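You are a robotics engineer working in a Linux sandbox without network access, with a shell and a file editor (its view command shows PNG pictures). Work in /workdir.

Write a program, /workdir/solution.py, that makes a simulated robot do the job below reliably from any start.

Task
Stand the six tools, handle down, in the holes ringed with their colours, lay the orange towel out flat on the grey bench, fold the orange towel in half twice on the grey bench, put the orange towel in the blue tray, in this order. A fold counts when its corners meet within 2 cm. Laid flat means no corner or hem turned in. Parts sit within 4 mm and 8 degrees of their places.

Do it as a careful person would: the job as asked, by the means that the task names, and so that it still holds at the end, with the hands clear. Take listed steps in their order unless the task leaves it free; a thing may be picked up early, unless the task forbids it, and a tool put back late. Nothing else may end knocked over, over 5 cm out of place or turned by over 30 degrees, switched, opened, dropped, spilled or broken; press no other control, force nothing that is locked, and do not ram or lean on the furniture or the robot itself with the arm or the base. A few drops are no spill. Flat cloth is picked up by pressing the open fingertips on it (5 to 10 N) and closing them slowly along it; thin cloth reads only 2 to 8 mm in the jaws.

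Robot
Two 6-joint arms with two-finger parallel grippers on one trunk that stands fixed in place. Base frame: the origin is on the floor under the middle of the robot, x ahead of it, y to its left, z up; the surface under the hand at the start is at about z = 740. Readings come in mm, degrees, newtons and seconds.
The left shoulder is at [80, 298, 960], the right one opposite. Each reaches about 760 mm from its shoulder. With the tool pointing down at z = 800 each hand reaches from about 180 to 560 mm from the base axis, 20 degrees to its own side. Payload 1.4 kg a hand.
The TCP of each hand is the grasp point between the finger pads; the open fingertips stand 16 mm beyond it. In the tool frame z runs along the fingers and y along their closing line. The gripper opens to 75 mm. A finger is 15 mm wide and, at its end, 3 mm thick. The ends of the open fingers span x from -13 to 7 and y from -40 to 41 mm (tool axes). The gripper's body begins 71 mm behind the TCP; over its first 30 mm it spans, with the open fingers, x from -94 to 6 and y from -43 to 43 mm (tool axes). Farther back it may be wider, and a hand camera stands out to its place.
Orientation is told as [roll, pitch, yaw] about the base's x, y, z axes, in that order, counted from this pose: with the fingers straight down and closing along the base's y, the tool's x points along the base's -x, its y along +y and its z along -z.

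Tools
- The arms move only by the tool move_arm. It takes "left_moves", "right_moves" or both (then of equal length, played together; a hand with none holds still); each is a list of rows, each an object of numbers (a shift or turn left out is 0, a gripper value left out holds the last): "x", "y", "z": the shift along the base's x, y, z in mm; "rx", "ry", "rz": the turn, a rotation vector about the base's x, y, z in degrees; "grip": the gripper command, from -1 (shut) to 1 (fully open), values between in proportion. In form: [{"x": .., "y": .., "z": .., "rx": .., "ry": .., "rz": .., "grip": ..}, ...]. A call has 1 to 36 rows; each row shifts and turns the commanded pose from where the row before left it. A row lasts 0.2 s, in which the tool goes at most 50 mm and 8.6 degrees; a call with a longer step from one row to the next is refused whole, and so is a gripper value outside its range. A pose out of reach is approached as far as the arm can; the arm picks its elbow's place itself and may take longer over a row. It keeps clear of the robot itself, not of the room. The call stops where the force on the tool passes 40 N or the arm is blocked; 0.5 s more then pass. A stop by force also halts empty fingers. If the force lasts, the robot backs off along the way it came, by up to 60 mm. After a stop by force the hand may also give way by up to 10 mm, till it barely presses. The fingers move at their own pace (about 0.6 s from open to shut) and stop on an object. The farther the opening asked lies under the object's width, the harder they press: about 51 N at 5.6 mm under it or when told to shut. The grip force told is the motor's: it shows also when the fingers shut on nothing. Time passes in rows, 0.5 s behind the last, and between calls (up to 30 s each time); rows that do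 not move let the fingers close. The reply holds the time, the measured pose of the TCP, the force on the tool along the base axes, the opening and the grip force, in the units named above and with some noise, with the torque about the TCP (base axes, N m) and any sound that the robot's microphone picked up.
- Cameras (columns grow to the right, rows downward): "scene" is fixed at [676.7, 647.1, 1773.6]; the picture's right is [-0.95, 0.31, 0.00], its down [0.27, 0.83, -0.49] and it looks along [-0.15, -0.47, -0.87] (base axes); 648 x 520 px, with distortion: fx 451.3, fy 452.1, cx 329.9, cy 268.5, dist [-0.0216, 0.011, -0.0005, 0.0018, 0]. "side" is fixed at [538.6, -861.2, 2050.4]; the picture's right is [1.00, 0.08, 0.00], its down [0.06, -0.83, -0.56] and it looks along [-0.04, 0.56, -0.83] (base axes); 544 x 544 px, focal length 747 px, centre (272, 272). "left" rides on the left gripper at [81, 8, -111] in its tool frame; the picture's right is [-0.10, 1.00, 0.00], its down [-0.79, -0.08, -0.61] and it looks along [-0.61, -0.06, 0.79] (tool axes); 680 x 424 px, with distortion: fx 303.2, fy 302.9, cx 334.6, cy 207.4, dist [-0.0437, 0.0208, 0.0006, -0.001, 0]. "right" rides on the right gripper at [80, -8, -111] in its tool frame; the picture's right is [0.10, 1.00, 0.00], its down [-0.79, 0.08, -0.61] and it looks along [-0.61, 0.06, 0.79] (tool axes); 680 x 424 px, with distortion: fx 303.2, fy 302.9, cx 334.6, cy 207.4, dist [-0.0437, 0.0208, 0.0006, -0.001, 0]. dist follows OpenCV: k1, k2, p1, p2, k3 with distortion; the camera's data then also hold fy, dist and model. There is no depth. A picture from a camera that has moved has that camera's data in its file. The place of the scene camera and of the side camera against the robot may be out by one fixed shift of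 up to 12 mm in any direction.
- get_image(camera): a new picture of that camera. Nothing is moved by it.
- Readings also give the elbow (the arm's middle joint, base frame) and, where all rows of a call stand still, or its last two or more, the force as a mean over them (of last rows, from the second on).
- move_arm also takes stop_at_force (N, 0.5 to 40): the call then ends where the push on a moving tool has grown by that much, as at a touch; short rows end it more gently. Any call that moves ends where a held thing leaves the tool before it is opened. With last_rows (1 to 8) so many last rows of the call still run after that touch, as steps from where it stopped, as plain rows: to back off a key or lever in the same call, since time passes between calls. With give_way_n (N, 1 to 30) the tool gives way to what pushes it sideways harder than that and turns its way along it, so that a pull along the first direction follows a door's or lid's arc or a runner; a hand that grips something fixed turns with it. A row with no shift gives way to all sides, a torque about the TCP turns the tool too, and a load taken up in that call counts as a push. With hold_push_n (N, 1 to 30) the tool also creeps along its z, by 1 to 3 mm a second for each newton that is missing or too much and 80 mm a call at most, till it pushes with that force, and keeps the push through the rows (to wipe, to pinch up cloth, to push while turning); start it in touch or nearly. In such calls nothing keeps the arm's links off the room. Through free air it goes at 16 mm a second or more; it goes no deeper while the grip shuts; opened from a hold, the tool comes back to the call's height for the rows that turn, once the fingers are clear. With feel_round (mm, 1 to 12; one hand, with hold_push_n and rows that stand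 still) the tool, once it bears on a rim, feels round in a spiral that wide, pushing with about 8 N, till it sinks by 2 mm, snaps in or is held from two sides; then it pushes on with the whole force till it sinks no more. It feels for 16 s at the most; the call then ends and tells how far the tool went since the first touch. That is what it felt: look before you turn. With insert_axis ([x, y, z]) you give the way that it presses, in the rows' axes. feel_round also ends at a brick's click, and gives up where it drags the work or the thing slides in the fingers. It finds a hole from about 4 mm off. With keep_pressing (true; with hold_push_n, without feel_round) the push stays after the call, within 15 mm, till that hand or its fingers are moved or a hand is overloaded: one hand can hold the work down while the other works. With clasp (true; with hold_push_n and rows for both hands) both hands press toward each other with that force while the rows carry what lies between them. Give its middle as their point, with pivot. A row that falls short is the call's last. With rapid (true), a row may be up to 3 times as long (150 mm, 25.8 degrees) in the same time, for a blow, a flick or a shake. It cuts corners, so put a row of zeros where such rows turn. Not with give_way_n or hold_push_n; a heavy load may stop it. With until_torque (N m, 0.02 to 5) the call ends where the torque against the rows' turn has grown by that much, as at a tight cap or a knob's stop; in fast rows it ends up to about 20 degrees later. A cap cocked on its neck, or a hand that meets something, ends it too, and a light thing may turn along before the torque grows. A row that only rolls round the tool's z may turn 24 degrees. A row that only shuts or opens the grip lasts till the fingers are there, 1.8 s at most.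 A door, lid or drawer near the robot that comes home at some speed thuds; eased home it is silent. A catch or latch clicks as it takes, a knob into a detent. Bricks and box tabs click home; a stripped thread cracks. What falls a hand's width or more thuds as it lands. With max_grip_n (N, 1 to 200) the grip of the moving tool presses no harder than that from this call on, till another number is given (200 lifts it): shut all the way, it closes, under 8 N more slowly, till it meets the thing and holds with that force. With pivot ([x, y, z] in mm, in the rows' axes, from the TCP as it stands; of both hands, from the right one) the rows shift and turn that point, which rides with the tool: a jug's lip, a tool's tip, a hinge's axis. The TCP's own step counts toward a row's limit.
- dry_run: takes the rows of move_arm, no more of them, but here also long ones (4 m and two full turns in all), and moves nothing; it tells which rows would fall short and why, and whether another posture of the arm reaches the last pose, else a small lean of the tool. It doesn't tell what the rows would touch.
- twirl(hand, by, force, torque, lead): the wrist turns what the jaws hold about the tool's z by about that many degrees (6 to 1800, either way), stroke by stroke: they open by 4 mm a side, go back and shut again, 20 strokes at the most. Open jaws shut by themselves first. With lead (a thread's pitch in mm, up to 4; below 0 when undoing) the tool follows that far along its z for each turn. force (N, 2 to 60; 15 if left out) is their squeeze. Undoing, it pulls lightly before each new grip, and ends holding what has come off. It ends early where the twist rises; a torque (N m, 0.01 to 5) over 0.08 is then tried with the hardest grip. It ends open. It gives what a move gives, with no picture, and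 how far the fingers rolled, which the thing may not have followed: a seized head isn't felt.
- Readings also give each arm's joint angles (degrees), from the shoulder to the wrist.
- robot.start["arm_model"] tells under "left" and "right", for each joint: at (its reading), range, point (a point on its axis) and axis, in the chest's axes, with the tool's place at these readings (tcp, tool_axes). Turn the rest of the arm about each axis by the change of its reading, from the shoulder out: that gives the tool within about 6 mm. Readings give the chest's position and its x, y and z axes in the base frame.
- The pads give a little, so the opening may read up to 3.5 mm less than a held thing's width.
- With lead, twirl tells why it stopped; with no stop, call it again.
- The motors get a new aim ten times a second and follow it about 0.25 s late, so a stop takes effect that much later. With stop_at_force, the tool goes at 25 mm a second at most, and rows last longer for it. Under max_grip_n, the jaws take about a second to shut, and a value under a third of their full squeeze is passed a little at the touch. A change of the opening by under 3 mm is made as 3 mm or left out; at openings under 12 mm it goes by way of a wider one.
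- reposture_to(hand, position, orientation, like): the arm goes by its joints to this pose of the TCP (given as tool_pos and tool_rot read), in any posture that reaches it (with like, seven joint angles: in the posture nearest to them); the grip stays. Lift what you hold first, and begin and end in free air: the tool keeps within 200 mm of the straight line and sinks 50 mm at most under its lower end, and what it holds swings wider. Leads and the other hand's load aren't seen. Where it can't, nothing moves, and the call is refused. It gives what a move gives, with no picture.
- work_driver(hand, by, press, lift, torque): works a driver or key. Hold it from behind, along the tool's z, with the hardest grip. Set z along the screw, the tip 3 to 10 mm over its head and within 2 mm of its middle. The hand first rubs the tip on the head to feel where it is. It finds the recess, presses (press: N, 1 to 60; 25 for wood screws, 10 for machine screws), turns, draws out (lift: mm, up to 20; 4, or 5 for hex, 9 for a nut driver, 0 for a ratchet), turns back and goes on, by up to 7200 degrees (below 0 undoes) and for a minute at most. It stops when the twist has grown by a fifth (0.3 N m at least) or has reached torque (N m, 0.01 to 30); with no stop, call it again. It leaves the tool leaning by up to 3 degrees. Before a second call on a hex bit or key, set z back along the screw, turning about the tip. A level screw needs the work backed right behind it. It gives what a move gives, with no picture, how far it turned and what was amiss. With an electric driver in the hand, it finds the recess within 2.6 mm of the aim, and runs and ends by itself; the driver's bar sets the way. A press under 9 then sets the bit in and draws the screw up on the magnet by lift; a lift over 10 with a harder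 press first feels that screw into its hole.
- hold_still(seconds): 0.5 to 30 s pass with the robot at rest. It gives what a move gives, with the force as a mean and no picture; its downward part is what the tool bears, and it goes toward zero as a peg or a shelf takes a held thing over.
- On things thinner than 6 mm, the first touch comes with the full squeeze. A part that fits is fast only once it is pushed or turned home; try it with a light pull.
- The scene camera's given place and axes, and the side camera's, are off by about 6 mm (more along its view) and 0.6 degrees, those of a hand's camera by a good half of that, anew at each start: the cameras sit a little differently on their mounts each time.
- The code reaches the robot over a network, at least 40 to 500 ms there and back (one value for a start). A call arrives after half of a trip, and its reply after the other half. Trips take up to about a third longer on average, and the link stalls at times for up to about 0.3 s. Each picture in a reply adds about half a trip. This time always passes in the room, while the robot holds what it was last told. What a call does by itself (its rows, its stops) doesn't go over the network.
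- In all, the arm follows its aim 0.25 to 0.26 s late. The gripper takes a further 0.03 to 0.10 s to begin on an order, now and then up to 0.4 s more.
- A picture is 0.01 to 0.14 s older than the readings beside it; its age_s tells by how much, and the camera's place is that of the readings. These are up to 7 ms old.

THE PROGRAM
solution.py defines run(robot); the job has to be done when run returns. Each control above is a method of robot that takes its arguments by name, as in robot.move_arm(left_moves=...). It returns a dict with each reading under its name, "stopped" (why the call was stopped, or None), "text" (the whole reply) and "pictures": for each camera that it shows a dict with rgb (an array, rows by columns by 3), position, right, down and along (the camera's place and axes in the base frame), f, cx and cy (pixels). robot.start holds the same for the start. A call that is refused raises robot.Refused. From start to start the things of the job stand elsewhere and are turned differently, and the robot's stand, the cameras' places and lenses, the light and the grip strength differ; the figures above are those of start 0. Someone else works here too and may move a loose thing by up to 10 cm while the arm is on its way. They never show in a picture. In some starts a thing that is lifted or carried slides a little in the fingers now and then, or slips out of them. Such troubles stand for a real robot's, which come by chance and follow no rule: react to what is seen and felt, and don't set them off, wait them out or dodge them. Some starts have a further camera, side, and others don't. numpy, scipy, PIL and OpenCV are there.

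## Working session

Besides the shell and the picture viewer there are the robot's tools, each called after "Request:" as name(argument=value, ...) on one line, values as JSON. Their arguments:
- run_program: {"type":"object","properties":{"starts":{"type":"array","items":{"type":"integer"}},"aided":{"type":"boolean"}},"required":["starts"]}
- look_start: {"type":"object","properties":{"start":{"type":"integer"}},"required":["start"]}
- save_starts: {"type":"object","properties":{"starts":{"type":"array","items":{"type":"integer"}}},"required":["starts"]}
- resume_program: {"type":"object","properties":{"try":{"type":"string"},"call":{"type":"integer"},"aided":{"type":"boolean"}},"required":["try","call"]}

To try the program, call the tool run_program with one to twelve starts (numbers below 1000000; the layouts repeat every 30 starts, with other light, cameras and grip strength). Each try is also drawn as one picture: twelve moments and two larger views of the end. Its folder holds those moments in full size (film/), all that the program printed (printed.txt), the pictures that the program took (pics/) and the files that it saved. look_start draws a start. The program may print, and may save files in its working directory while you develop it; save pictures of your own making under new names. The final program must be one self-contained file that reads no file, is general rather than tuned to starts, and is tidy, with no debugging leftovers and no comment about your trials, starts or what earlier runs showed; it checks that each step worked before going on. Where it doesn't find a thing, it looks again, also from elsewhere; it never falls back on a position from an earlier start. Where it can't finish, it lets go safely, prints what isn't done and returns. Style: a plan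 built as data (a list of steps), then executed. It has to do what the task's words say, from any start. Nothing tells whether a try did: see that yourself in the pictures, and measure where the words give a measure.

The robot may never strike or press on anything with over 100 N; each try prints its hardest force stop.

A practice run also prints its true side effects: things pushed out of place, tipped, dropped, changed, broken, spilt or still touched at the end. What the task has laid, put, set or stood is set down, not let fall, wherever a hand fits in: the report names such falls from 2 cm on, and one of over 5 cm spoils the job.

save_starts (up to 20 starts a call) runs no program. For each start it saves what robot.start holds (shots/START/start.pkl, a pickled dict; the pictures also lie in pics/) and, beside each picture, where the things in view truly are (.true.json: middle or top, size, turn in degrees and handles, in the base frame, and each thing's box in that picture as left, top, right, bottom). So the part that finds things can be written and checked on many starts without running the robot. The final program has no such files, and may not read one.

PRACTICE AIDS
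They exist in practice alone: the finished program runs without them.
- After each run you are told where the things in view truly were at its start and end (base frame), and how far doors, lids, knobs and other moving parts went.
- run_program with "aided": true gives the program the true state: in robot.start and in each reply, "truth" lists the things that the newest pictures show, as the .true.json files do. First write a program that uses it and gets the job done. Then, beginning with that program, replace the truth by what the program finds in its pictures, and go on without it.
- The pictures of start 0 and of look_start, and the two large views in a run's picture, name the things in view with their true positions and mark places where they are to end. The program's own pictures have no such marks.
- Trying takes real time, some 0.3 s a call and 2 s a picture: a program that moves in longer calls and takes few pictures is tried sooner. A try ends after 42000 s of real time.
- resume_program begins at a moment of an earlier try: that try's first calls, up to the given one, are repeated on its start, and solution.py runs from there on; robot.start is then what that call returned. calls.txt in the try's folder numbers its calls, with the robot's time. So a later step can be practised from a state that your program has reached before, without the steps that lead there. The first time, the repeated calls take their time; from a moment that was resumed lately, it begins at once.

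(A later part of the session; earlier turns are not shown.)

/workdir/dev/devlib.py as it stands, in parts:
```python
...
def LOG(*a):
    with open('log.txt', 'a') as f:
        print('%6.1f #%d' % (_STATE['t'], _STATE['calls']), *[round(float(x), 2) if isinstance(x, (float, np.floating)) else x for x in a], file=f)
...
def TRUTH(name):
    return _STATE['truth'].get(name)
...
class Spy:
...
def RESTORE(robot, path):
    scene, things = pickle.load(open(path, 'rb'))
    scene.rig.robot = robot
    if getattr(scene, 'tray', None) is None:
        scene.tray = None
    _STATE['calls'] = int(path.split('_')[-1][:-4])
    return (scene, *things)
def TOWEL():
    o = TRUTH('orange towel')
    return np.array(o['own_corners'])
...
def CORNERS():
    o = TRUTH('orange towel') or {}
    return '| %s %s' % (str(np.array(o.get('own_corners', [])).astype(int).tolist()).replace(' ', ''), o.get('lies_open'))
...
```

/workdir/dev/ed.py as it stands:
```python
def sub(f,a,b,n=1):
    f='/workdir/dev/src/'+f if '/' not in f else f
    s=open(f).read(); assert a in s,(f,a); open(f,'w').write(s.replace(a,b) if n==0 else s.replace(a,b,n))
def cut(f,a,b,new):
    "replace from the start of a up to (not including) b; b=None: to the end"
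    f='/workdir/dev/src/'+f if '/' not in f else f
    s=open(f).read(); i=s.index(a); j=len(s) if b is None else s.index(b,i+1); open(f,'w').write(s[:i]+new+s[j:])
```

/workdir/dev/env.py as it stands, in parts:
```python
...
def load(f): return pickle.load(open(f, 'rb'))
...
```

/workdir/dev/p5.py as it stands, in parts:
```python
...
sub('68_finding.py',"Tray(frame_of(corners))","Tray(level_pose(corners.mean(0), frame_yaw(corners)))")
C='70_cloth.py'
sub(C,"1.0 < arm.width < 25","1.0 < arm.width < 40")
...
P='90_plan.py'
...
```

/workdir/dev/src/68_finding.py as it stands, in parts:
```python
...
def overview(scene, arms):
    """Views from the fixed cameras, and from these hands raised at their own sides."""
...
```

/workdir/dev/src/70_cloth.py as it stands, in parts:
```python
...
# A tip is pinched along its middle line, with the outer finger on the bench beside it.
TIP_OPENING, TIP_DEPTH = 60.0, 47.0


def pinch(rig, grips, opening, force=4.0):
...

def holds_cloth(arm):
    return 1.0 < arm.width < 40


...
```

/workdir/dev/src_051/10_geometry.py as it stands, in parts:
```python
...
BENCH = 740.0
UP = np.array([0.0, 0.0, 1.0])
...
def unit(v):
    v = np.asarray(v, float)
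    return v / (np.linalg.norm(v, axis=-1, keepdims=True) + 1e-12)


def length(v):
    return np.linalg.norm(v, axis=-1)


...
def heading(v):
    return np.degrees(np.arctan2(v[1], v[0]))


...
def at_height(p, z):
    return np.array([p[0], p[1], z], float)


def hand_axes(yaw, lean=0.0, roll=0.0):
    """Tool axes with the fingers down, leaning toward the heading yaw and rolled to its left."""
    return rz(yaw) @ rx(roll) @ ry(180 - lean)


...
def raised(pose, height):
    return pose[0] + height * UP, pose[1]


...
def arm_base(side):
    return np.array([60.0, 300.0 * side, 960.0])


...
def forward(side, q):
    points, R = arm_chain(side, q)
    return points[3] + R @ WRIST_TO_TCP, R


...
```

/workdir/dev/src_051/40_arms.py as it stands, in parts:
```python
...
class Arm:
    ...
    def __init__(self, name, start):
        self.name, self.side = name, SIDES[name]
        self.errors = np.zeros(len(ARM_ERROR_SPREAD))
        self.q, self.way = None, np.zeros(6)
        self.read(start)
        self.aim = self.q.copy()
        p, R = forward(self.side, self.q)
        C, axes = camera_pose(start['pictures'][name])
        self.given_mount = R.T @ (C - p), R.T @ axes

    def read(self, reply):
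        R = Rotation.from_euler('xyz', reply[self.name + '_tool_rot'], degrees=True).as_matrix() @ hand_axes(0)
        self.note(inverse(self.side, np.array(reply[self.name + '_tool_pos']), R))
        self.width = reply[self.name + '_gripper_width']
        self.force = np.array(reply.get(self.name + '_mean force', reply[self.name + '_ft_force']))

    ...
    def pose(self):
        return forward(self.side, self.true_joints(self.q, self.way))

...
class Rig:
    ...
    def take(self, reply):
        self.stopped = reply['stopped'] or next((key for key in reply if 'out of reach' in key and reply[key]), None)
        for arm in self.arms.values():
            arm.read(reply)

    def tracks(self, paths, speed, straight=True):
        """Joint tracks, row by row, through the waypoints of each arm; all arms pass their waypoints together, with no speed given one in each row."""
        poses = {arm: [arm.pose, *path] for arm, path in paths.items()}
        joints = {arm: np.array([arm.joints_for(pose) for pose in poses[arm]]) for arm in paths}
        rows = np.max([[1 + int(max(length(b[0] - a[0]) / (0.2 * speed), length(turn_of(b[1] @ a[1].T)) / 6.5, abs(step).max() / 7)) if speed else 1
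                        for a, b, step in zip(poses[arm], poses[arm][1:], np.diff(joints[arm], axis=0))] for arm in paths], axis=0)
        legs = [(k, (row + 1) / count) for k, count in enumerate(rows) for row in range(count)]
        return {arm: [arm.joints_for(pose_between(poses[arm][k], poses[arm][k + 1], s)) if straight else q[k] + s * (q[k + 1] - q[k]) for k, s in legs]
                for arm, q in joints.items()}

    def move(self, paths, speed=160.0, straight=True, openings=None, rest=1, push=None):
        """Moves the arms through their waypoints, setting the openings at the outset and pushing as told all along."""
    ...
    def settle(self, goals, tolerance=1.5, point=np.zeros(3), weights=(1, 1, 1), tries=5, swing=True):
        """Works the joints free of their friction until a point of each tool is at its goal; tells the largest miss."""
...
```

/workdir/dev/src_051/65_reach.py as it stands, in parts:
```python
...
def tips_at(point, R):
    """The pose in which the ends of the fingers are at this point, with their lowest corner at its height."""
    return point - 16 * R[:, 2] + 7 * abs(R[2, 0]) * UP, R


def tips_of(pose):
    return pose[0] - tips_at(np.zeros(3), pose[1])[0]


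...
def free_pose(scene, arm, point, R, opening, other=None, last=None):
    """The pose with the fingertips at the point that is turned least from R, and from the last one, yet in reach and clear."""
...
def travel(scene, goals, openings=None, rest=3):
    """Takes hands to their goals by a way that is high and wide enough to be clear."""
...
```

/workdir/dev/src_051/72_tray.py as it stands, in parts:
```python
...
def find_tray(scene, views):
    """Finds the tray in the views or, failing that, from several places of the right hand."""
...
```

```bash
cd /workdir/dev; cp -r src src_052; grep -n "stopped" src/60_tools.py; sed -n '/def take/,/^$/p' src_048/40_arms.py; cat ed.py; cat g1.py; cat build.sh
cat >> devlib.py <<'E'
def AUTORESTORE(robot):
    import glob, re
    best = (1e9, None)
    for log in glob.glob('/workdir/runs/*/log.txt'):
        for t, n in re.findall(r'([\d.]+) #(\d+) checkpoint', open(log).read()):
            path = os.path.dirname(log) + '/cp_%s.pkl' % n
            if abs(float(t) - robot.start['t']) < 1.5 and os.path.exists(path):
                s, _ = pickle.load(open(path, 'rb'))
                d = sum(length(forward(a.side, a.q)[0] - robot.start[a.name + '_tool_pos']) for a in s.rig.arms.values()) + abs(float(t) - robot.start['t'])
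                best = min(best, (d, path))
    out = RESTORE(robot, best[1])
    LOG('restored', best)
    for a in out[0].rig.arms.values():
        a.adrift = False; a.read(robot.start)
    return out
E
```

```text
    def take(self, reply):
        self.stopped = reply['stopped']
        for arm in self.arms.values():
            arm.read(reply)

def sub(f,a,b,n=1):
    f='/workdir/dev/src/'+f if '/' not in f else f
    s=open(f).read(); assert a in s,(f,a); open(f,'w').write(s.replace(a,b) if n==0 else s.replace(a,b,n))
def cut(f,a,b,new):
    "replace from the start of a up to (not including) b; b=None: to the end"
    f='/workdir/dev/src/'+f if '/' not in f else f
    s=open(f).read(); i=s.index(a); j=len(s) if b is None else s.index(b,i+1); open(f,'w').write(s[:i]+new+s[j:])
# offline dry run with a drawn world
exec(open('/workdir/dev/f1.py').read().split("if __name__")[0])
CHECKPOINT=lambda *a:None
def dry(s,verbose):
    global LOG
    sc,d=scene_of(s); fake(sc); rig=sc.rig; tr=d['blue tray']; W=dict(tray=Tray(level_pose(tr.get('centre',tr.get('top')),tr['yaw']+90)))
    for a in rig.arms.values(): a.q=a.joints_for(rest_pose(a)); a.aim=a.q.copy()
    A=np.array(d['orange towel']['own_corners'][2][:2]); c=np.array(d['orange towel']['centre'][:2])
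    W['towel']=np.array([A,A+130*along(85)[:2],c+[0,110],c+[-90,20],c+[-50,-70],A+130*along(172)[:2]]);W['h']=6
    pics=rig.robot.start['pictures']
    def look_(n):
        v=View(n,dict(pics[n]),rig.fixed[n] if n in rig.fixed else rig.arms[n].camera()); im=np.full_like(v.rgb,100)
        g=v.on_level(np.stack(np.meshgrid(np.arange(im.shape[1]),np.arange(im.shape[0])),-1)+.5,BENCH); g1=v.on_level(np.stack(np.meshgrid(np.arange(im.shape[1]),np.arange(im.shape[0])),-1)+.5,BENCH+30)
        plan=Plan((0,-700),(1000,600),1.0)
        for poly,h,col in ((W['tray'].corners,30,(30,70,130)),(W['towel'],W['h'],(170,85,35))):
            m=plan.fill(poly)
            for k in (0,.5,1): im[plan.read(m,g+(g1-g)*k*h/30)>.5]=col
        v.rgb=im
        if n in rig.arms: rig.arms[n].hide_gripper(v)
        return v
    rig.look=look_
    G=globals(); saved={}
    def hook(name,after=None,before=None):
        f=saved[name]=G[name]
        def g(*a,**k):
            before and before(); r=f(*a,**k); after and after(); return r
        G[name]=g
    o=lambda *p:sc.workplace+np.array(p,float)
    def tr_(): h=o(25,-170);u=along(40)[:2];v=along(130)[:2];e=h+350*u; W['towel']=np.array([e,e-70*u+70*v,h+60*u+50*v,h+60*u-50*v,e-70*u-70*v])
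    def st(t,h=6): return lambda:W.update(towel=t(),h=h)
    hook('trail',before=tr_); hook('shift_tray',after=lambda:W.update(tray=Tray(sc.tray.pose)))
    hook('trade_corner',before=st(lambda:np.array([o(20,200),o(20,-200),o(240,-85),o(180,-25),o(200,57)])-[0,sc.workplace[1]]))
    hook('lay_near',after=st(lambda:rectangle(o(203,-12),2,(162,145))))
    hook('lay_far',after=st(lambda:rectangle(o(203,3),2,(204,148))))
    hook('carry_hem',after=lambda:W['h']==6 and W.update(towel=rectangle(o(160,-10),0,(148,100))))
    hook('fold_once',after=st(lambda:rectangle(o(160,-37),-2,(150,97)),12))
    hook('fold_again',after=st(lambda:rectangle(o(135,-37),-2,(75,97)),22))
    hook('put_in_tray',after=st(lambda:rectangle(sc.tray.pose[0],0,(75,97)),22))
    saved['stretch']=G['stretch']; G['stretch']=lambda scene:(saved['stretch'](scene),450)[1]
    saved['TOWEL']=G['TOWEL']; G['TOWEL']=lambda:np.array([[900,900,0.]]*4)
    def pin():
        if W['h']==12: W['towel']=rectangle(o(150,-37),-2,(60,97))
    hook('pinch',after=pin)
    lines=[]; LOG=lambda *a:lines.append(' '.join(str(round(float(x),2) if isinstance(x,(float,np.floating)) else x) for x in a))
    t=time.time(); VAR.update(until=1,rng=np.random.default_rng(0))
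    try: left=execute(sc,[Step('', lambda s: 0, None, 1)] + [s._replace(tries=1) for s in build_plan(sc)[6:]])
    finally:
        G.update(saved)
        if verbose: print('\n'.join(l[:330] for l in lines))
    import re
    worst=[(int(m[2]),int(m[3]),k) for k,l in enumerate(lines) if 'carry' in l for m in re.findall(r'(-?\d+)/(-?\d+)/(-?\d+)/(-?\d+)',l)]
    print(s,'left',[x.name for x in left][:1],[l[:80] for l in lines if 'TROUBLE' in l],'slack',min(worst),'room',min(w[1:] for w in worst),'travel',min((float(l.split()[-1]),k) for k,l in enumerate(lines) if 'travel' in l),round(time.time()-t))
for s in sys.argv[2:]: dry(int(s),int(sys.argv[1]))
#!/bin/bash
# usage: build.sh main.py
cd /workdir; cat dev/src/[0-9]*.py dev/devlib.py "$1" > solution.py && python3 -c "
import ast;ast.parse(open('/workdir/solution.py').read())" && date
```

```bash
cd /workdir; cat dev/src/60_tools.py
```

```text
# ---------------------------------------------------------------- standing the tools
# A handle is given as (end, axis): the middle of its free end, and the direction from there to the head.

GRASP_LEAN, GRASP_OPENING, LET_GO_OPENING = 22.0, 34.0, 26.0
# A handle that meets the near rim slides in as the wrist yields, one on the far rim jams: so aim a little short.
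HOLE_AIM = np.array([-0.6, 0.0, 0.0])


def handle_in(frame, handle):
    return frame[0] + frame[1] @ handle[0], frame[1] @ handle[1]


def handle_scores(views, colour, ends, axes, first=2.0):
    """For each of many handles, how well the views show its colour on it, from first on, and none around it: 1 at best."""
    s = np.arange(first, HANDLE_LENGTH - 1, 3.0)
    total = count = 0
    for view in views:
        mask = cv2.GaussianBlur(colour_mask(view, colour).astype(np.float32), (0, 0), 0.8)
        side = unit(np.cross(axes, ends - view.pose[0]))[:, None]

        def amount(image, stations, offsets):
            return sum(sample(image, view.project(ends[:, None] + stations[:, None] * axes[:, None] + o * side)).sum(1) for o in offsets) / len(offsets)

        shown = amount(view.free, s, (-3.5, 0, 3.5))
        beyond = np.array([-3.0, -6, -9, HANDLE_LENGTH + 4, HANDLE_LENGTH + 8])[0 if first < 5 else 3:]
        total = total + 1.5 * amount(mask, s, (-3.5, 0, 3.5)) - 0.5 * shown - amount(mask, s, (-10, 10)) - amount(mask, beyond, (0,))
        count = count + shown
    return total / max(count.max(), 8)


def fit_handle(views, colour, handle, frame, spread, with_end=True):
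    """Fits a handle to the edges in the views; spread tells its freedom in the frame's axes. Also tells the share of edges that agree."""
    middle = handle[0] + HANDLE_LENGTH / 2 * handle[1]

    def trial(x):
        axis = turn(frame @ x[3:]) @ handle[1]
        return middle + frame @ x[:3] - HANDLE_LENGTH / 2 * axis, axis

    def edges_in(view, x):
        outline = Outline()
        outline.handle(*trial(x), view.pose[0], colour, 20, with_end)
        return outline.arrays()

    x = np.zeros(6)
    for reach in (7, 4, 3, 2):
        matches = [match_edges(view, view.pose, edges_in(view, x), reach, reach > 2) for view in views]

        def misfit(y):
            across = np.concatenate([((view.project(edges_in(view, y)[0][found]) - uv) * normal).sum(1)
                                     for view, (uv, normal, found) in zip(views, matches)]) / max(reach / 5, 0.5)
            return np.concatenate([np.sign(across) * np.sqrt(np.log1p(across ** 2)), y / spread])

        solved = least_squares(misfit, x, method='lm', max_nfev=60)
        x = solved.x
    in_view = sum(view.sees(edges_in(view, x)[0]).sum() for view in views)
    return trial(x), (abs(solved.fun[:-6]) < 1.3).sum() / max(in_view, 20)


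def lying_handle(views, colour, middle, yaw):
    """The handle that lies near this middle and heading, from two views or more, with its score."""
    rng = np.random.default_rng(0)
    mean, spread = np.array([*middle, yaw, 0.0]), np.array([9, 9, 12, 6, 7.0])
    for _ in range(6):
        x = mean + spread * rng.standard_normal((1200, 5))
        axes = np.column_stack([np.cos(np.radians(x[:, 3])), np.sin(np.radians(x[:, 3])), np.tan(np.radians(x[:, 4]))])
        axes = unit(axes)
        scores = handle_scores(views, colour, x[:, :3] - HANDLE_LENGTH / 2 * axes, axes)
        elite = x[np.argsort(scores)[-40:]]
        mean, spread = elite.mean(0), 1.3 * elite.std(0) + 0.2
    k = scores.argmax()
    middle, axis = x[k, :3], axes[k]

    def head_shows(way):
        line = middle + np.outer(np.arange(4.0, 32, 2) + HANDLE_LENGTH / 2, way)
        side = 17 * unit(np.cross(way, UP))
        shown = [sample(v.lab, v.project(np.array([line - side / 6, line, line + side / 6, line - side, line + side]))) for v in views]
        return np.mean([length(s[:3, None] - s[None, 3:]).min(1).mean() for s in shown])

    axis = max((axis, -axis), key=head_shows)
    return fit_handle(views, colour, (middle - HANDLE_LENGTH / 2 * axis, axis), np.eye(3), np.full(6, 3.0))[0], scores[k]


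def find_fixtures(scene):
    """Looks for the stand and the board anew; returns the views."""
    rig, board, stand = scene.rig, scene.board, scene.stand
    withdraw(rig)
    views = [rig.look(name) for name in rig.fixed]
    found = set()
    for fixture, shift, swerve in ((stand, 0, 20), (board, 0, -20), (stand, -90, 40), (stand, 90, -30)):
        if fixture not in found:
            view = look_at(rig, rig.left, fixture.to_base(fixture.middle + [0, shift, 0]), 360, swerve)
            if view:
                views.append(view)
                if stand.anchor(view, [level_pose(*search_stand(view, stand.rings))]):
                    found.add(stand)
                if board.anchor(view, [stand.pose, level_pose(*search_board(view)[:2])]):
                    found.add(board)
    if stand not in found:
        raise Failure('the stand is not in view')
    return views


def find_tool(scene, colour, views):
    """Finds a tool that is not where it was, first roughly by the given views and then from close by."""
    rig, board = scene.rig, scene.board
    board.lying.pop(colour, None)
    plan = Plan((120, -200), (860, 560), 4.0)
    for further in ((), ((350, 50), (600, 50), (350, 430), (600, 430))):
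        views = views + [view for xy in further for view in [look_at(rig, rig.left, at_height(xy, BENCH), 400)] if view]
        marks = [[(s, 0, 0) for s in np.linspace(-48, 48, 13)]]
        layers = {z: standing_out(plan, views, [colour], z, 1.0) for z in (7, 19, 31, 43)}
        for _ in range(3):
            (score, xy, yaw), z = max(((best_match(plan, [layer], marks, range(0, 180, 8)), z) for z, layer in layers.items()), key=lambda b: b[0][0])
            middle = at_height(xy, BENCH + z)
            close = [view for swerve in (-40, 40) for view in [look_at(rig, rig.left, middle, 270, swerve)] if view]
            if len(close) == 2:
                handle, score = lying_handle(close, colour, middle, yaw)
                LOG('  candidate', middle, yaw, score, handle[0], handle[1] * 57.3)
                if score > 0.5:
                    board.lying[colour] = handle_in(undo(board.pose), handle)
                    return
            for layer in layers.values():
                layer[length(plan.xy - xy) < 40] = 0
    raise Failure('it is nowhere to be seen')


def plan_grasp(scene, colour, handle, stations):
    """The hand's pose that takes this handle with most room and reach, with the camera toward the handle's end; or None."""
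    end, axis = handle
    level = along(heading(axis))
    points = np.vstack([gripper_points(GRASP_OPENING), gripper_points(2 * HANDLE_RADIUS)])
    best = (-4.0, None)
    for roll in (0, -8, 8, -16, 16, -24, 24, -34, 34):
        tilt = swing_onto(level, axis) @ turn(roll * level)
        R = tilt @ hand_axes(heading(axis), -GRASP_LEAN)
        for station in stations:
            for height in (4, 7, 10, 12):
                pose = end + station * axis + height * tilt @ UP, R
                reach = min(scene.rig.left.slack(raised(pose, up)) for up in (0, 60))
                if reach > 2:
                    room = scene.clearance(pose[0] + points @ R.T, but=colour)
                    merit = min(room, 3.5) + 0.2 * min(reach, 10) - 0.03 * abs(roll) - 0.3 * height + 0.06 * (station - stations[0])
                    best = max(best, (merit, pose, room, reach, roll, station, height), key=lambda b: b[0])
    LOG('  grasp', best[0], *best[2:])
    return best[1]


def holds_tool(arm):
    return 7 < arm.width < 16


def take_tool(scene, colour):
    """Picks up a lying tool; returns its handle in the hand's frame."""
    rig, board, arm = scene.rig, scene.board, scene.rig.left
    end, axis = handle = handle_in(board.pose, board.lying[colour])
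    grasp = (plan_grasp(scene, colour, handle, (50, 56, 62, 68))
             or plan_grasp(scene, colour, (end + HANDLE_LENGTH * axis, -axis), (48, 54, 60)))
    if grasp is None:
        raise Failure('the hand cannot get at it')
    held = handle_in(undo(grasp), handle)
    hover = raised(grasp, 55)
    above = at_height(hover[0], max(hover[0][2] + 40, min(arm.pose[0][2], BENCH + 170))), hover[1]
    rig.move({arm: [above], rig.right: [rest_pose(rig.right)]}, straight=False, openings={arm: GRASP_OPENING}, rest=0)
    rig.move({arm: [hover]}, rest=3)
    view = rig.look('left')
    if abs(board.lying[colour][0] - board.in_notch(colour)[0]).max() < 8:
        handle = handle_in(board.anchor(view) or board.pose, board.lying[colour])
    seen, share = fit_handle([view], colour, handle, rz(heading(axis)), np.array([8, 3, 0.5, 0.3, 0.3, 2.0]))
    score = handle_scores([view], colour, seen[0][None], seen[1][None])[0]
    LOG('  lying', seen[0] - handle[0], seen[1] * 57.3, share, score)
    if share < 0.6 or score < 0.35:
        raise Failure('it has moved')
    R = swing_onto(axis, seen[1]) @ grasp[1]
    grasp = seen[0] - R @ held[0], R
    rig.move({arm: [raised(grasp, 25)]}, speed=90, rest=2)
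    rig.settle({arm: raised(grasp, 25)}, 2.0, weights=(1, 1, 0.4))
    rig.move({arm: [grasp]}, speed=50, rest=2)
    LOG('  settled', rig.settle({arm: grasp}, 1.3), arm.pose[0] - grasp[0])
    rig.grip([arm], [24, 16, 0], rest=2)
    end, axis = handle_in(undo(arm.pose), seen)
    del board.lying[colour]
    rig.move({arm: [raised(grasp, 25)]}, speed=60, rest=0)
    if not holds_tool(arm):
        raise Failure('it is not in the fingers')
    return end * [1, 0, 1], unit(axis * [1, 0, 1])


def lay_tool_back(scene, colour, held):
    """Lays the held tool into its notch and lets go."""
    rig, board, arm = scene.rig, scene.board, scene.rig.left
    end, axis = handle_in(board.pose, board.in_notch(colour))
    R = hand_axes(heading(axis) + (180 if held[1][0] > 0 else 0), -GRASP_LEAN)
    R = swing_onto(R @ held[1], axis) @ R
    R = max((turn(roll * axis) @ R for roll in (0, -12, 12, -24, 24)), key=lambda R: min(arm.slack((end - R @ held[0], R)), 8))
    goal = end + 2 * UP - R @ held[0], R
    rig.move({arm: [raised(arm.pose, max(BENCH + 150 - arm.pose[0][2], 0)), raised(goal, 110)]}, straight=False, rest=0)
    for height in (25, 0):
        rig.move({arm: [raised(goal, height)]}, speed=70, rest=2)
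        rig.settle({arm: raised(goal, height)}, 2.0, tries=2)
    rig.grip([arm], [18, GRASP_OPENING], rest=2)
    rig.move({arm: [raised(goal, 70)]})
    board.lying[colour] = board.in_notch(colour)


def watching_pose(scene, colour):
    """Where the right hand sees a hole from the side, past the tools that stand."""
    stand, arm = scene.stand, scene.rig.right
    target, R = stand.to_base(stand.hole(colour) + 20 * UP), hand_axes(stand.yaw + 58, 50)
    poses = [(target - distance * R @ unit([-0.43, 0, 0.9]) - R @ arm.mount()[0], R) for distance in range(300, 520, 20)]
    return next((pose for pose in poses if arm.slack(pose) > 5), rest_pose(arm))


def upright_pose(held, end):
    """The hand's pose, in the stand's frame, that holds the tool upright with its handle's end at this place."""
    R = hand_axes(0, 90 - GRASP_LEAN)
    R = swing_onto(R @ held[1], UP) @ R
    return end - R @ held[0], R


def measure_held(scene, colour, held):
    """Looks at the held tool with both hands; returns its handle in the hand's frame, and the stand's frame if the left hand saw it."""
    rig, stand, arm = scene.rig, scene.stand, scene.rig.left
    views = [rig.look('right'), rig.look('left')]
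    if not holds_tool(arm):
        raise Failure('it has slipped out of the fingers')
    DUMP('held', ([copy.deepcopy(v) for v in views], stand, held, colour, arm))
    aside = stand.anchor(views[0])
    if aside is None:
        raise Failure('the stand has moved')
    frame = stand.anchor(views[1])
    views[0].pose = chain(frame or aside, chain(undo(aside), views[0].pose))
    parts = [arm.pose[0] + part @ arm.pose[1].T for part in gripper_parts(arm.width + 2)]
    ring = stand.to_base([stand.hole(colour) + (RING_RADIUS + 1) * along(a) for a in range(0, 360, 30)])
    views[0].hide(parts + [ring])
    views[1].hide([np.vstack(parts[3:6] + parts[8:11]), ring])
    slips = np.array([(angle, slide) for angle in range(-30, 31, 2) for slide in range(-30, 31, 2)])
    ends, axes = np.array([handle_in((arm.pose[0], arm.pose[1] @ ry(a)), (held[0] + s * held[1], held[1])) for a, s in slips]).transpose(1, 0, 2)
    scores = handle_scores(views, colour, ends, axes) - 0.002 * abs(slips).sum(1)
    k = scores.argmax()
    seen, share = fit_handle(views, colour, (ends[k], axes[k]), arm.pose[1], np.array([3, 1.5, 3, 1.5, 4, 1.5]))
    found = handle_in(undo(arm.pose), seen)
    over = handle_in(undo(frame or aside), seen)
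    LOG('  measured', scores[k], share, found[0], found[1] * 57.3, 'over hole', over[0] - stand.hole(colour), over[1] * 57.3, frame is None)
    if scores[k] < 0.25:
        raise Failure('it does not sit in the fingers as it should')
    return found, frame


def aim_at_hole(scene, colour, held):
    """Looks and corrects until the handle's end is just over its hole."""
    rig, stand, arm = scene.rig, scene.stand, scene.rig.left
    aim = stand.hole(colour) + HOLE_AIM
    for attempt in range(7):
        held, seen = measure_held(scene, colour, held)
        frame = seen or stand.pose
        end, axis = handle_in(undo(frame), handle_in(arm.pose, held))
        miss = end - aim
        near = length(axis[:2]) < 0.04 and miss[2] < 12
        if seen and near and abs(miss[0]) < 1.8 + 0.1 * attempt and abs(miss[1]) < 1.0 + 0.1 * attempt:
            break
        goal = chain(frame, upright_pose(held, aim + 6 * UP))
        fine = near and length(miss[:2]) < 5
        if not fine:
            rig.move({arm: [raised(goal, max(miss[2] - 14, 0)), goal]}, speed=50, rest=2)
        rig.settle({arm: goal}, 0.7 if fine else 1.0, held[0], (1, 1, 0.4), swing=not fine)
    return held, frame


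def lower_into_hole(scene, colour, held, frame):
    """Lowers the handle to the bottom of the hole, as far as the hand has room; tells whether it went in."""
    rig, arm = scene.rig, scene.rig.left
    aim, above = scene.stand.hole(colour) + HOLE_AIM, arm.pose

    def miss():
        return handle_in(undo(frame), handle_in(arm.pose, held))[0] - aim

    def pose_at(ahead, depth):
        return above[0] + frame[1] @ [ahead - first[0], 0, -depth - first[2]], above[1]

    first = miss()
    for ahead, depth in ((0, 8), (-3, 9), (0, 13)):
        rig.move({arm: [pose_at(ahead, depth)]}, speed=25, rest=2)
        LOG('  down', depth, miss(), arm.force)
        if miss()[2] < -5.5:
            break
    else:
        rig.move({arm: [raised(above, 3)]}, speed=40, rest=2)
        return False
    points = gripper_points(LET_GO_OPENING) @ above[1].T
    deepest = next((d for d in np.arange(HOLE_DEPTH - 1, 18, -1) if scene.clearance(pose_at(0, d)[0] + points) > 2.5), 18)
    for depth in (17, deepest):
        rig.move({arm: [pose_at(0.4, depth)]}, speed=25, rest=2)
    LOG('  down', depth, miss(), arm.force)
    return miss()[2] < -12


def put_in_hole(scene, colour, held):
    """Turns the held tool upright, sets it down in its hole, and backs away."""
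    rig, stand, arm = scene.rig, scene.stand, scene.rig.left
    hole, watch = stand.hole(colour), watching_pose(scene, colour)
    rig.move({arm: [raised(arm.pose, max(BENCH + 115 - arm.pose[0][2], 0))] + [stand.placed(upright_pose(held, hole + way)) for way in ([-65, 0, 50], 25 * UP)],
              rig.right: [rig.right.pose, pose_between(rig.right.pose, watch, 0.6), watch]}, speed=120, rest=3)
    for _ in range(4):
        held, frame = aim_at_hole(scene, colour, held)
        if lower_into_hole(scene, colour, held, frame):
            break
    else:
        raise Failure('it does not go into its hole')
    rig.grip([arm], [17, LET_GO_OPENING], rest=2)
    (p, R), back = arm.pose, -along(stand.yaw)
    rig.move({arm: [(p + 35 * back + 16 * UP, R), (p + 70 * back + 70 * UP, R)]}, speed=70, rest=1)


def stands_in_hole(scene, colour, view):
    frame = scene.stand.anchor(view)
    if frame is None:
        return False
    end, axis = handle_in(frame, scene.stand.in_hole(colour))
    axes = unit(axis + [(x, y, 0) for x in (-0.03, 0, 0.03) for y in (-0.03, 0, 0.03)])
    score = handle_scores([view], colour, np.tile(end, (len(axes), 1)), axes, HOLE_DEPTH + 4).max()
    LOG('  STANDS', colour, score, [(o['tilt'], o['foot_top_z'][0]) for n, o in _STATE['truth'].items() if n.startswith(colour + ' ') and 'tray' not in n])
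    return score > 0.5


def stand_tool(scene, colour):
    """Stands one tool in its hole, looking for things anew whenever they are not as expected."""
    rig, arm = scene.rig, scene.rig.left
    held = trouble = None
    for attempt in range(6):
        try:
            if trouble:
                views = find_fixtures(scene)
                if held and not holds_tool(arm):
                    held = None
                if held and attempt >= 3:
                    held = lay_tool_back(scene, colour, held)
                if not held:
                    rig.move({arm: [rest_pose(arm)], rig.right: [watching_pose(scene, colour)]}, straight=False, openings={arm: FULL_OPENING}, rest=3)
                    if stands_in_hole(scene, colour, rig.look('right')):
                        break
                    rig.move({rig.right: [rest_pose(rig.right)]}, straight=False)
                    find_tool(scene, colour, views)
            held = held or take_tool(scene, colour)
            if held[1][0] > 0:
                held = lay_tool_back(scene, colour, held)
                held = take_tool(scene, colour)
            put_in_hole(scene, colour, held)
            held = None
            if stands_in_hole(scene, colour, rig.look('right')):
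                break
            raise Failure('it does not stand in its hole')
        except Failure as failure:
            trouble = failure
            LOG('TROUBLE', colour, failure)
    else:
        if held and holds_tool(arm):
            lay_tool_back(scene, colour, held)
        raise trouble
    scene.stand.filled.add(colour)
```

```bash
cd /workdir/dev; cat > /tmp/e.py <<'E'
from ed import *
sub('40_arms.py',"""        self.q, self.way = None, np.zeros(6)
""","""        self.q, self.way = None, np.zeros(6)
        self.adrift = False  # whether the robot has changed its command
""")
sub('40_arms.py',"""        self.width = reply[self.name + '_gripper_width']
""","""        self.width, self.posture = reply[self.name + '_gripper_width'], list(reply[self.name + '_joint angles'])
""")
cut('40_arms.py',"    def take(self, reply):","    def tracks(",'''    def take(self, reply):
        self.stopped = reply['stopped']
        for arm in self.arms.values():
            arm.read(reply)
            arm.adrift |= any(key.startswith(arm.name + ' hand out of reach') and reply[key] for key in reply)

    def restate(self, arm):
        """Rows only tell changes; this gives an arm's command anew as a whole."""
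        p, R = forward(arm.side, arm.aim)
        angles = Rotation.from_matrix(R @ hand_axes(0).T).as_euler('xyz', degrees=True)
        try:
            self.take(self.robot.reposture_to(hand=arm.name, position=p.tolist(), orientation=angles.tolist(), like=arm.posture))
            arm.adrift = False
        except self.robot.Refused as refusal:
            LOG('TROUBLE refused', refusal)

''')
sub('70_cloth.py',"def holds_cloth(arm):",'''def slide(scene, strokes, force):
    """Presses the fingertips on the cloth and slides them; strokes gives each hand's place on the cloth and its shift."""
    rig, poses = scene.rig, {}
    for arm, (point, shift) in strokes.items():
        farthest = max((point, point + shift), key=lambda p: length(p - arm_base(arm.side)))
        other = poses.get(rig.other(arm), None if len(strokes) > 1 else rig.other(arm).pose)
        R = free_pose(scene, arm, farthest, hand_axes(heading(point - arm_base(arm.side)) - 25 * arm.side), SLIDE_OPENING, other)[1]
        poses[arm] = tips_at(point, R)
    travel(scene, {arm: raised(pose, 30) for arm, pose in poses.items()}, dict.fromkeys(poses, SLIDE_OPENING), rest=2)
    rig.settle({arm: raised(pose, 26) for arm, pose in poses.items()}, 2.0, 16 * UP, (1, 1, 0.3), tries=2)
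    rig.move({arm: [raised(pose, 3)] for arm, pose in poses.items()}, speed=45, rest=0)
    rig.move({arm: [pose] for arm, pose in poses.items()}, speed=45, rest=2, push=-force * UP)
    LOG('  pressed', force, *[x for arm, pose in poses.items() for x in (tips_of(arm.pose) - tips_of(pose), arm.force)], CORNERS())
    rig.move({arm: [(at_height(arm.pose[0] + strokes[arm][1], pose[0][2]), pose[1])] for arm, pose in poses.items()}, speed=30, rest=3, push=-force * UP)
    LOG('  slid', *[x for arm, pose in poses.items() for x in (strokes[arm][1][:2], tips_of(arm.pose) - tips_of(pose), arm.force)], CORNERS())
    rig.move({arm: [raised(arm.pose, 45)] for arm in poses}, speed=80, rest=0)


def holds_cloth(arm):''')
sub('70_cloth.py',"TIP_OPENING, TIP_DEPTH = 60.0, 47.0\n","TIP_OPENING, TIP_DEPTH = 60.0, 47.0\nSLIDE_OPENING = 14.0\n")
E
python3 /tmp/e.py; cat > t7.py <<'E'
def run(robot):
    robot = Spy(robot)
    scene, = AUTORESTORE(robot); rig = scene.rig; arm = rig.right
    LOG('start', arm.q - arm.aim, arm.pose[0])
    t = time.time(); rig.restate(arm); LOG('restated', arm.q - arm.aim, arm.pose[0], time.time() - t)
    rig.move({arm: [(P(450, -350, 950), hand_axes(0, 20))]}, rest=3); LOG('moved', arm.q - arm.aim, arm.pose[0])
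    r = robot.move_arm(right_moves=[{'x': 45}] * 8 + [{}] * 2); rig.take(r); LOG('out', arm.pose[0], arm.adrift, r['text'][:700])
    rig.take(robot.move_arm(right_moves=[{'x': -45}] * 8 + [{}] * 3)); LOG('back', arm.q - arm.aim, arm.pose[0])
    rig.restate(arm); LOG('restated', arm.q - arm.aim, arm.pose[0])
    rig.take(robot.move_arm(right_moves=[{'x': 45}] * 8 + [{'x': -45}] * 8 + [{}] * 3)); LOG('out and back', arm.q - arm.aim, arm.pose[0])
    rig.restate(arm); LOG('restated', arm.q - arm.aim, arm.pose[0])
    views = overview(scene, [rig.left, rig.right]); find_tray(scene, views[1:3])
    c = TOWEL()[2]; mid = P(*TRUTH('orange towel')['centre'])
    p = at_height(c + 45 * unit(mid - c), BENCH + 5)
    for force, shift in ((1, P(-15, 0, 0)), (3, P(0, -15, 0)), (6, P(15, 0, 0))):
        slide(scene, {arm: (p, shift)}, force); p = p + shift
E
./build.sh dev/t7.py
```

```text
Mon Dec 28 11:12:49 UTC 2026Traceback (most recent call last):
  File "/tmp/e.py", line 1, in <module>
    from ed import *
ModuleNotFoundError: No module named 'ed'
```

```bash
cd /workdir/dev; PYTHONPATH=. python3 /tmp/e.py && ./build.sh dev/t7.py
```

```text
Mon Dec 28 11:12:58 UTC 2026
```

Request:
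resume_program(try="runs/052_start9", call=29, aided=true)

```text
start 9: the program ran to its end; ended at 106 s after 31 calls; force stops 0; side effects: none; picture: runs/053_start9/film.png
truly, at the start (base frame, mm): tool stand middle [630.0, 307.0, 772.0], turned -70.0 degrees; red mop brush middle [361.0, 211.0, 770.0], turned 20.0 degrees; blue ball stylus middle [401.0, 228.0, 770.0], turned 20.0 degrees; yellow sponge stick middle [442.0, 241.0, 770.0], turned 20.0 degrees; green rubber shaper middle [481.0, 260.0, 770.0], turned 20.0 degrees; purple liner brush middle [522.0, 271.0, 770.0], turned 20.0 degrees; black hole punch middle [563.0, 285.0, 770.0], turned 20.0 degrees; orange towel middle [509.0, -27.0, 762.0], its own corners [[435.0, 19.0, 743.0], [503.0, -89.0, 745.0], [628.0, -125.0, 747.0], [494.0, 34.0, 764.0]], 30% lying open; grey bench top [530.0, -35.0, 740.0], turned -90.0 degrees; blue tray top [441.0, -336.0, 744.0], turned -79.0 degrees; tool board middle [502.0, 260.0, 754.0], turned -70.0 degrees; blue tray middle [441.0, -336.0, 755.0], turned -79.0 degrees
truly, at the end (base frame, mm): tool stand middle [630.0, 307.0, 772.0], turned -70.0 degrees; red mop brush middle [361.0, 211.0, 770.0], turned 20.0 degrees; blue ball stylus middle [401.0, 228.0, 770.0], turned 20.0 degrees; yellow sponge stick middle [442.0, 241.0, 770.0], turned 20.0 degrees; green rubber shaper middle [481.0, 260.0, 770.0], turned 20.0 degrees; purple liner brush middle [522.0, 271.0, 770.0], turned 20.0 degrees; black hole punch middle [563.0, 285.0, 770.0], turned 20.0 degrees; orange towel middle [510.0, -26.0, 761.0], its own corners [[434.0, 19.0, 743.0], [503.0, -89.0, 745.0], [618.0, -137.0, 747.0], [500.0, 35.0, 763.0]], 31% lying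 open; grey bench top [530.0, -35.0, 740.0], turned -90.0 degrees; blue tray top [441.0, -336.0, 744.0], turned -79.0 degrees; blue tray middle [441.0, -336.0, 755.0], turned -79.0 degrees; long ware board middle [605.0, -35.0, 498.0], turned -90.0 degrees; tool board middle [502.0, 260.0, 754.0], turned -70.0 degrees
```

Request:
resume_program(try="runs/052_start5", call=29, aided=true)

```text
start 5: the program ran to its end; ended at 110 s after 31 calls; force stops 0; side effects: none; picture: runs/054_start5/film.png
truly, at the start (base frame, mm): tool stand middle [501.0, 239.0, 772.0], turned -93.0 degrees; red mop brush middle [216.0, 254.0, 770.0], turned -3.0 degrees; blue ball stylus middle [259.0, 254.0, 770.0], turned -3.0 degrees; yellow sponge stick middle [302.0, 251.0, 770.0], turned -3.0 degrees; green rubber shaper middle [345.0, 253.0, 770.0], turned -3.0 degrees; purple liner brush middle [388.0, 247.0, 770.0], turned -3.0 degrees; black hole punch middle [431.0, 245.0, 770.0], turned -3.0 degrees; orange towel middle [457.0, 22.0, 763.0], its own corners [[386.0, 70.0, 743.0], [453.0, -39.0, 745.0], [579.0, -75.0, 747.0], [462.0, 134.0, 806.0]], 28% lying open; grey bench top [480.0, 15.0, 740.0], turned -90.0 degrees; blue tray top [373.0, -318.0, 744.0], turned -95.0 degrees; tool board middle [365.0, 245.0, 754.0], turned -93.0 degrees; blue tray middle [373.0, -318.0, 755.0], turned -95.0 degrees
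truly, at the end (base frame, mm): tool stand middle [501.0, 239.0, 772.0], turned -93.0 degrees; red mop brush middle [216.0, 254.0, 770.0], turned -3.0 degrees; blue ball stylus middle [259.0, 254.0, 770.0], turned -3.0 degrees; yellow sponge stick middle [302.0, 251.0, 770.0], turned -3.0 degrees; green rubber shaper middle [345.0, 253.0, 770.0], turned -3.0 degrees; purple liner brush middle [388.0, 247.0, 770.0], turned -3.0 degrees; black hole punch middle [431.0, 245.0, 770.0], turned -3.0 degrees; orange towel middle [457.0, 21.0, 762.0], its own corners [[386.0, 70.0, 743.0], [449.0, -40.0, 754.0], [558.0, -98.0, 747.0], [486.0, 131.0, 799.0]], 29% lying open; grey bench top [480.0, 15.0, 740.0], turned -90.0 degrees; blue tray top [373.0, -318.0, 744.0], turned -95.0 degrees; tool board middle [365.0, 245.0, 754.0], turned -93.0 degrees; blue tray middle [373.0, -318.0, 755.0], turned -95.0 degrees
```

```bash
cd /workdir; ls -dt runs/* | head -3; for d in $(ls -dt runs/* | head -2); do stat -c '%y %n' $d/log.txt; cat $d/log.txt | cut -c1-900; done
```

```text
runs/054_start5
runs/053_start9
runs/052_start2
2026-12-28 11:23:16.117827161 +0000 runs/054_start5/log.txt
  59.2 #29 restored (np.float64(0.6605551275465397), '/workdir/runs/052_start5/cp_29.pkl')
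  59.2 #29 start [ 0.3 -0.6 -0.9  1.   1.3 -0.5] [ 261.8 -401.5 1017.2]
  60.2 #30 restated [ 0.2 -0.6 -0.9  1.   1.3 -0.5] [ 261.8 -401.5 1017.2] 1.56
  62.9 #31 moved [-0.4 -1.1  1.3  0.5  0.9  0.8] [ 453.3 -352.6  948.6]
  64.3 #32   REPLY {'right hand out of reach, approached as far as the arm can': "row 3 (row 3: the arm can't take that pose from this posture; short by 8.0 mm and 0.0 degrees)"}
  64.3 #32 out [ 596.1 -356.1  950.3] True t: 64.3
left_tool_pos: [250.8, 401.8, 1021.6]
left_tool_rot: [0.7, -19.0, 28.5]
left_ft_force: [0.1, -1.2, -2.2]
left_wrist_torque: [-0.05, -0.07, 0.03]
left_gripper_width: 74.9
left_gripper_force: 0.1
left_joint angles: [-27.4, -19.2, 0.0, 110.6, 69.6, 91.1, 1.0]
left_elbow: [1.0, 269.1, 1208.9]
right_tool_pos: [603.7, -341.4, 958.1]
right_tool_rot: [3.8, -26.4, 1.6]
right_ft_force: [-3.1, 0.0, -0.8]
right_wrist_torque: [-0.02, -0.07, -0.03]
right_gripper_width: 74.9
right_gripper_force: 0.2
right_joint angles: [-6.0, 61.1, 0.0, 18.0, 75.1, 82.9, -6.8]
right_elbow: [309.8, -326.1, 1088.1]
right hand out of reach, approached as far as the arm can: row 3 (row 3: the arm can't take that pose f
  67.4 #33 back [ -9.9 -50.9  44.2   6.8  -2.8  -9. ] [ 234.5 -347.1  954.7]
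  69.0 #34 restated [-0.3 -0.8  1.5  0.6 -1.  -1.4] [ 452.7 -347.2  945.5]
  70.3 #35   REPLY {'right hand out of reach, approached as far as the arm can': "row 3 (row 3: the arm can't take that pose from this posture; short by 8.0 mm and 0.0 degrees)"}
  70.3 #35 out and back [  1.4  41.2 -70.2  23.5  -0.3   0.7] [ 605.2 -353.1  956.7]
  72.1 #36 restated [ 0.5  1.7 -1.3  2.4 -0.3  0.6] [ 457.9 -339.8  941.5]
  72.1 #36    travel 70 0 104.23 122.23
  77.1 #41    tray rs [ 374.8 -324.1] -6.22 [  0. 200. 184. 256.] 0.92
  77.1 #41    travel 70 0 46.76 64.76
  86.9 #45   pressed 1 [ 0.2 -2.7  0.2] [-6.4 -4.   0.9] | [[386,70,743],[453,-39,745],[579,-75,748],[462,134,806]] 0.28
  88.8 #46   slid [-15.   0.] [-8.3 -4.5 -0.7] [6.6 2.6 1.1] | [[386,70,743],[451,-38,750],[569,-78,746],[464,134,805]] 0.28
  90.1 #47    travel 70 0 50.25 68.25
  97.4 #52   pressed 3 [-0.7 -1.5 -1.2] [-5.3 -2.8  2.7] | [[386,70,743],[451,-39,750],[567,-82,755],[469,133,805]] 0.28
  99.3 #53   slid [  0. -15.] [-1.6 -4.9 -1.3] [5.5 4.8 2.5] | [[386,70,743],[451,-40,750],[564,-87,756],[474,133,803]] 0.29
 100.6 #54    travel 70 0 50.19 68.19
 106.5 #58   pressed 6 [-3.7 -2.7 -5.7] [-1.1 -0.5  9.4] | [[386,70,743],[450,-39,752],[562,-92,750],[484,131,800]] 0.29
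 108.3 #59   slid [15.  0.] [-3.7 -2.3 -5.3] [-6.8 -2.8  5.9] | [[386,70,743],[450,-39,752],[563,-92,751],[484,131,800]] 0.29
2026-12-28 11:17:13.385813904 +0000 runs/053_start9/log.txt
  57.3 #29 restored (np.float64(0.24142135623750163), '/workdir/runs/052_start9/cp_29.pkl')
  57.3 #29 start [ 0.1  0.6 -0.7  1.1  0.8  0.6] [ 260.9 -399.8 1020.9]
  58.2 #30 restated [ 0.1  0.6 -0.7  1.1  0.8  0.6] [ 260.9 -399.8 1020.9] 2.29
  60.8 #31 moved [-0.2 -1.2  1.1  0.6  1.1  1.1] [ 453.6 -351.3  949.7]
  62.0 #32   REPLY {'right hand out of reach, approached as far as the arm can': "row 3 (row 3: the arm can't take that pose from this posture; short by 10.0 mm and 0.0 degrees)"}
  62.0 #32 out [ 602.3 -358.   957.5] True t: 62.0
left_tool_pos: [263.7, 400.9, 1023.6]
left_tool_rot: [-0.1, -20.9, 23.0]
left_ft_force: [1.9, 0.4, 1.6]
left_wrist_torque: [-0.02, -0.09, 0.02]
left_gripper_width: 75.0
left_gripper_force: 0.1
left_joint angles: [-26.7, -18.5, 0.0, 110.0, 67.6, 88.5, -3.5]
left_elbow: [3.0, 270.9, 1209.8]
right_tool_pos: [612.9, -352.6, 968.3]
right_tool_rot: [0.1, -29.3, 2.3]
right_ft_force: [-2.8, -0.2, -0.6]
right_wrist_torque: [-0.03, -0.07, 0.03]
right_gripper_width: 75.0
right_gripper_force: 0.0
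right_joint angles: [-6.1, 59.9, 0.0, 18.8, 72.3, 85.8, -7.3]
right_elbow: [307.1, -326.0, 1093.0]
right hand out of reach, approached as far as the arm can: row 3 (row 3: the arm can't take that pose f
  65.0 #33 back [-10.2 -51.5  44.4   6.8  -3.2  -8.9] [ 233.9 -346.8  955.4]
  66.4 #34 restated [-0.3 -0.8  1.3  0.5 -1.3 -1.2] [ 454.  -346.9  946.4]
  67.6 #35   REPLY {'right hand out of reach, approached as far as the arm can': "row 3 (row 3: the arm can't take that pose from this posture; short by 9.0 mm and 0.0 degrees)"}
  67.6 #35 out and back [  1.4  41.2 -70.3  23.7  -0.4   0.8] [ 604.6 -351.8  957.4]
  69.2 #36 restated [ 0.4  2.7 -1.5  3.2 -0.4  0.7] [ 454.9 -339.3  935.1]
  69.2 #36    travel 70 0 102.37 120.37
  74.2 #41    tray rs [ 435.9 -336.7] 10.23 [256. 296. 248. 320.] 0.99
  74.2 #41    travel 70 0 42.2 60.2
  83.2 #45   pressed 1 [-4.3 -0.7 -3.7] [-5.6 -2.4  0.6] | [[435,19,743],[503,-89,745],[627,-126,748],[494,33,764]] 0.3
  84.9 #46   slid [-15.   0.] [-15.7  -5.7  -3.7] [5.7 1.8 0.6] | [[434,19,743],[500,-88,751],[611,-134,747],[496,35,765]] 0.3
  86.1 #47    travel 70 0 50.25 68.25
  93.3 #52   pressed 3 [-4.4 -0.2 -5.4] [2.3 0.7 1.8] | [[434,19,743],[503,-89,745],[622,-133,745],[499,34,763]] 0.31
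  95.1 #53   slid [  0. -15.] [-8.3 -7.6 -5.7] [6.1 3.9 2.6] | [[434,19,743],[503,-89,745],[621,-136,744],[499,35,763]] 0.31
  96.3 #54    travel 70 0 36.25 54.25
 102.4 #58   pressed 6 [-3.  -1.4 -6.7] [-3.8 -1.8  5.1] | [[434,19,743],[503,-89,745],[618,-137,744],[500,35,763]] 0.31
 104.2 #59   slid [15.  0.] [-3.4 -0.7 -7.7] [-6.5 -2.2  5.9] | [[434,19,743],[503,-89,745],[618,-137,744],[500,35,763]] 0.31
```

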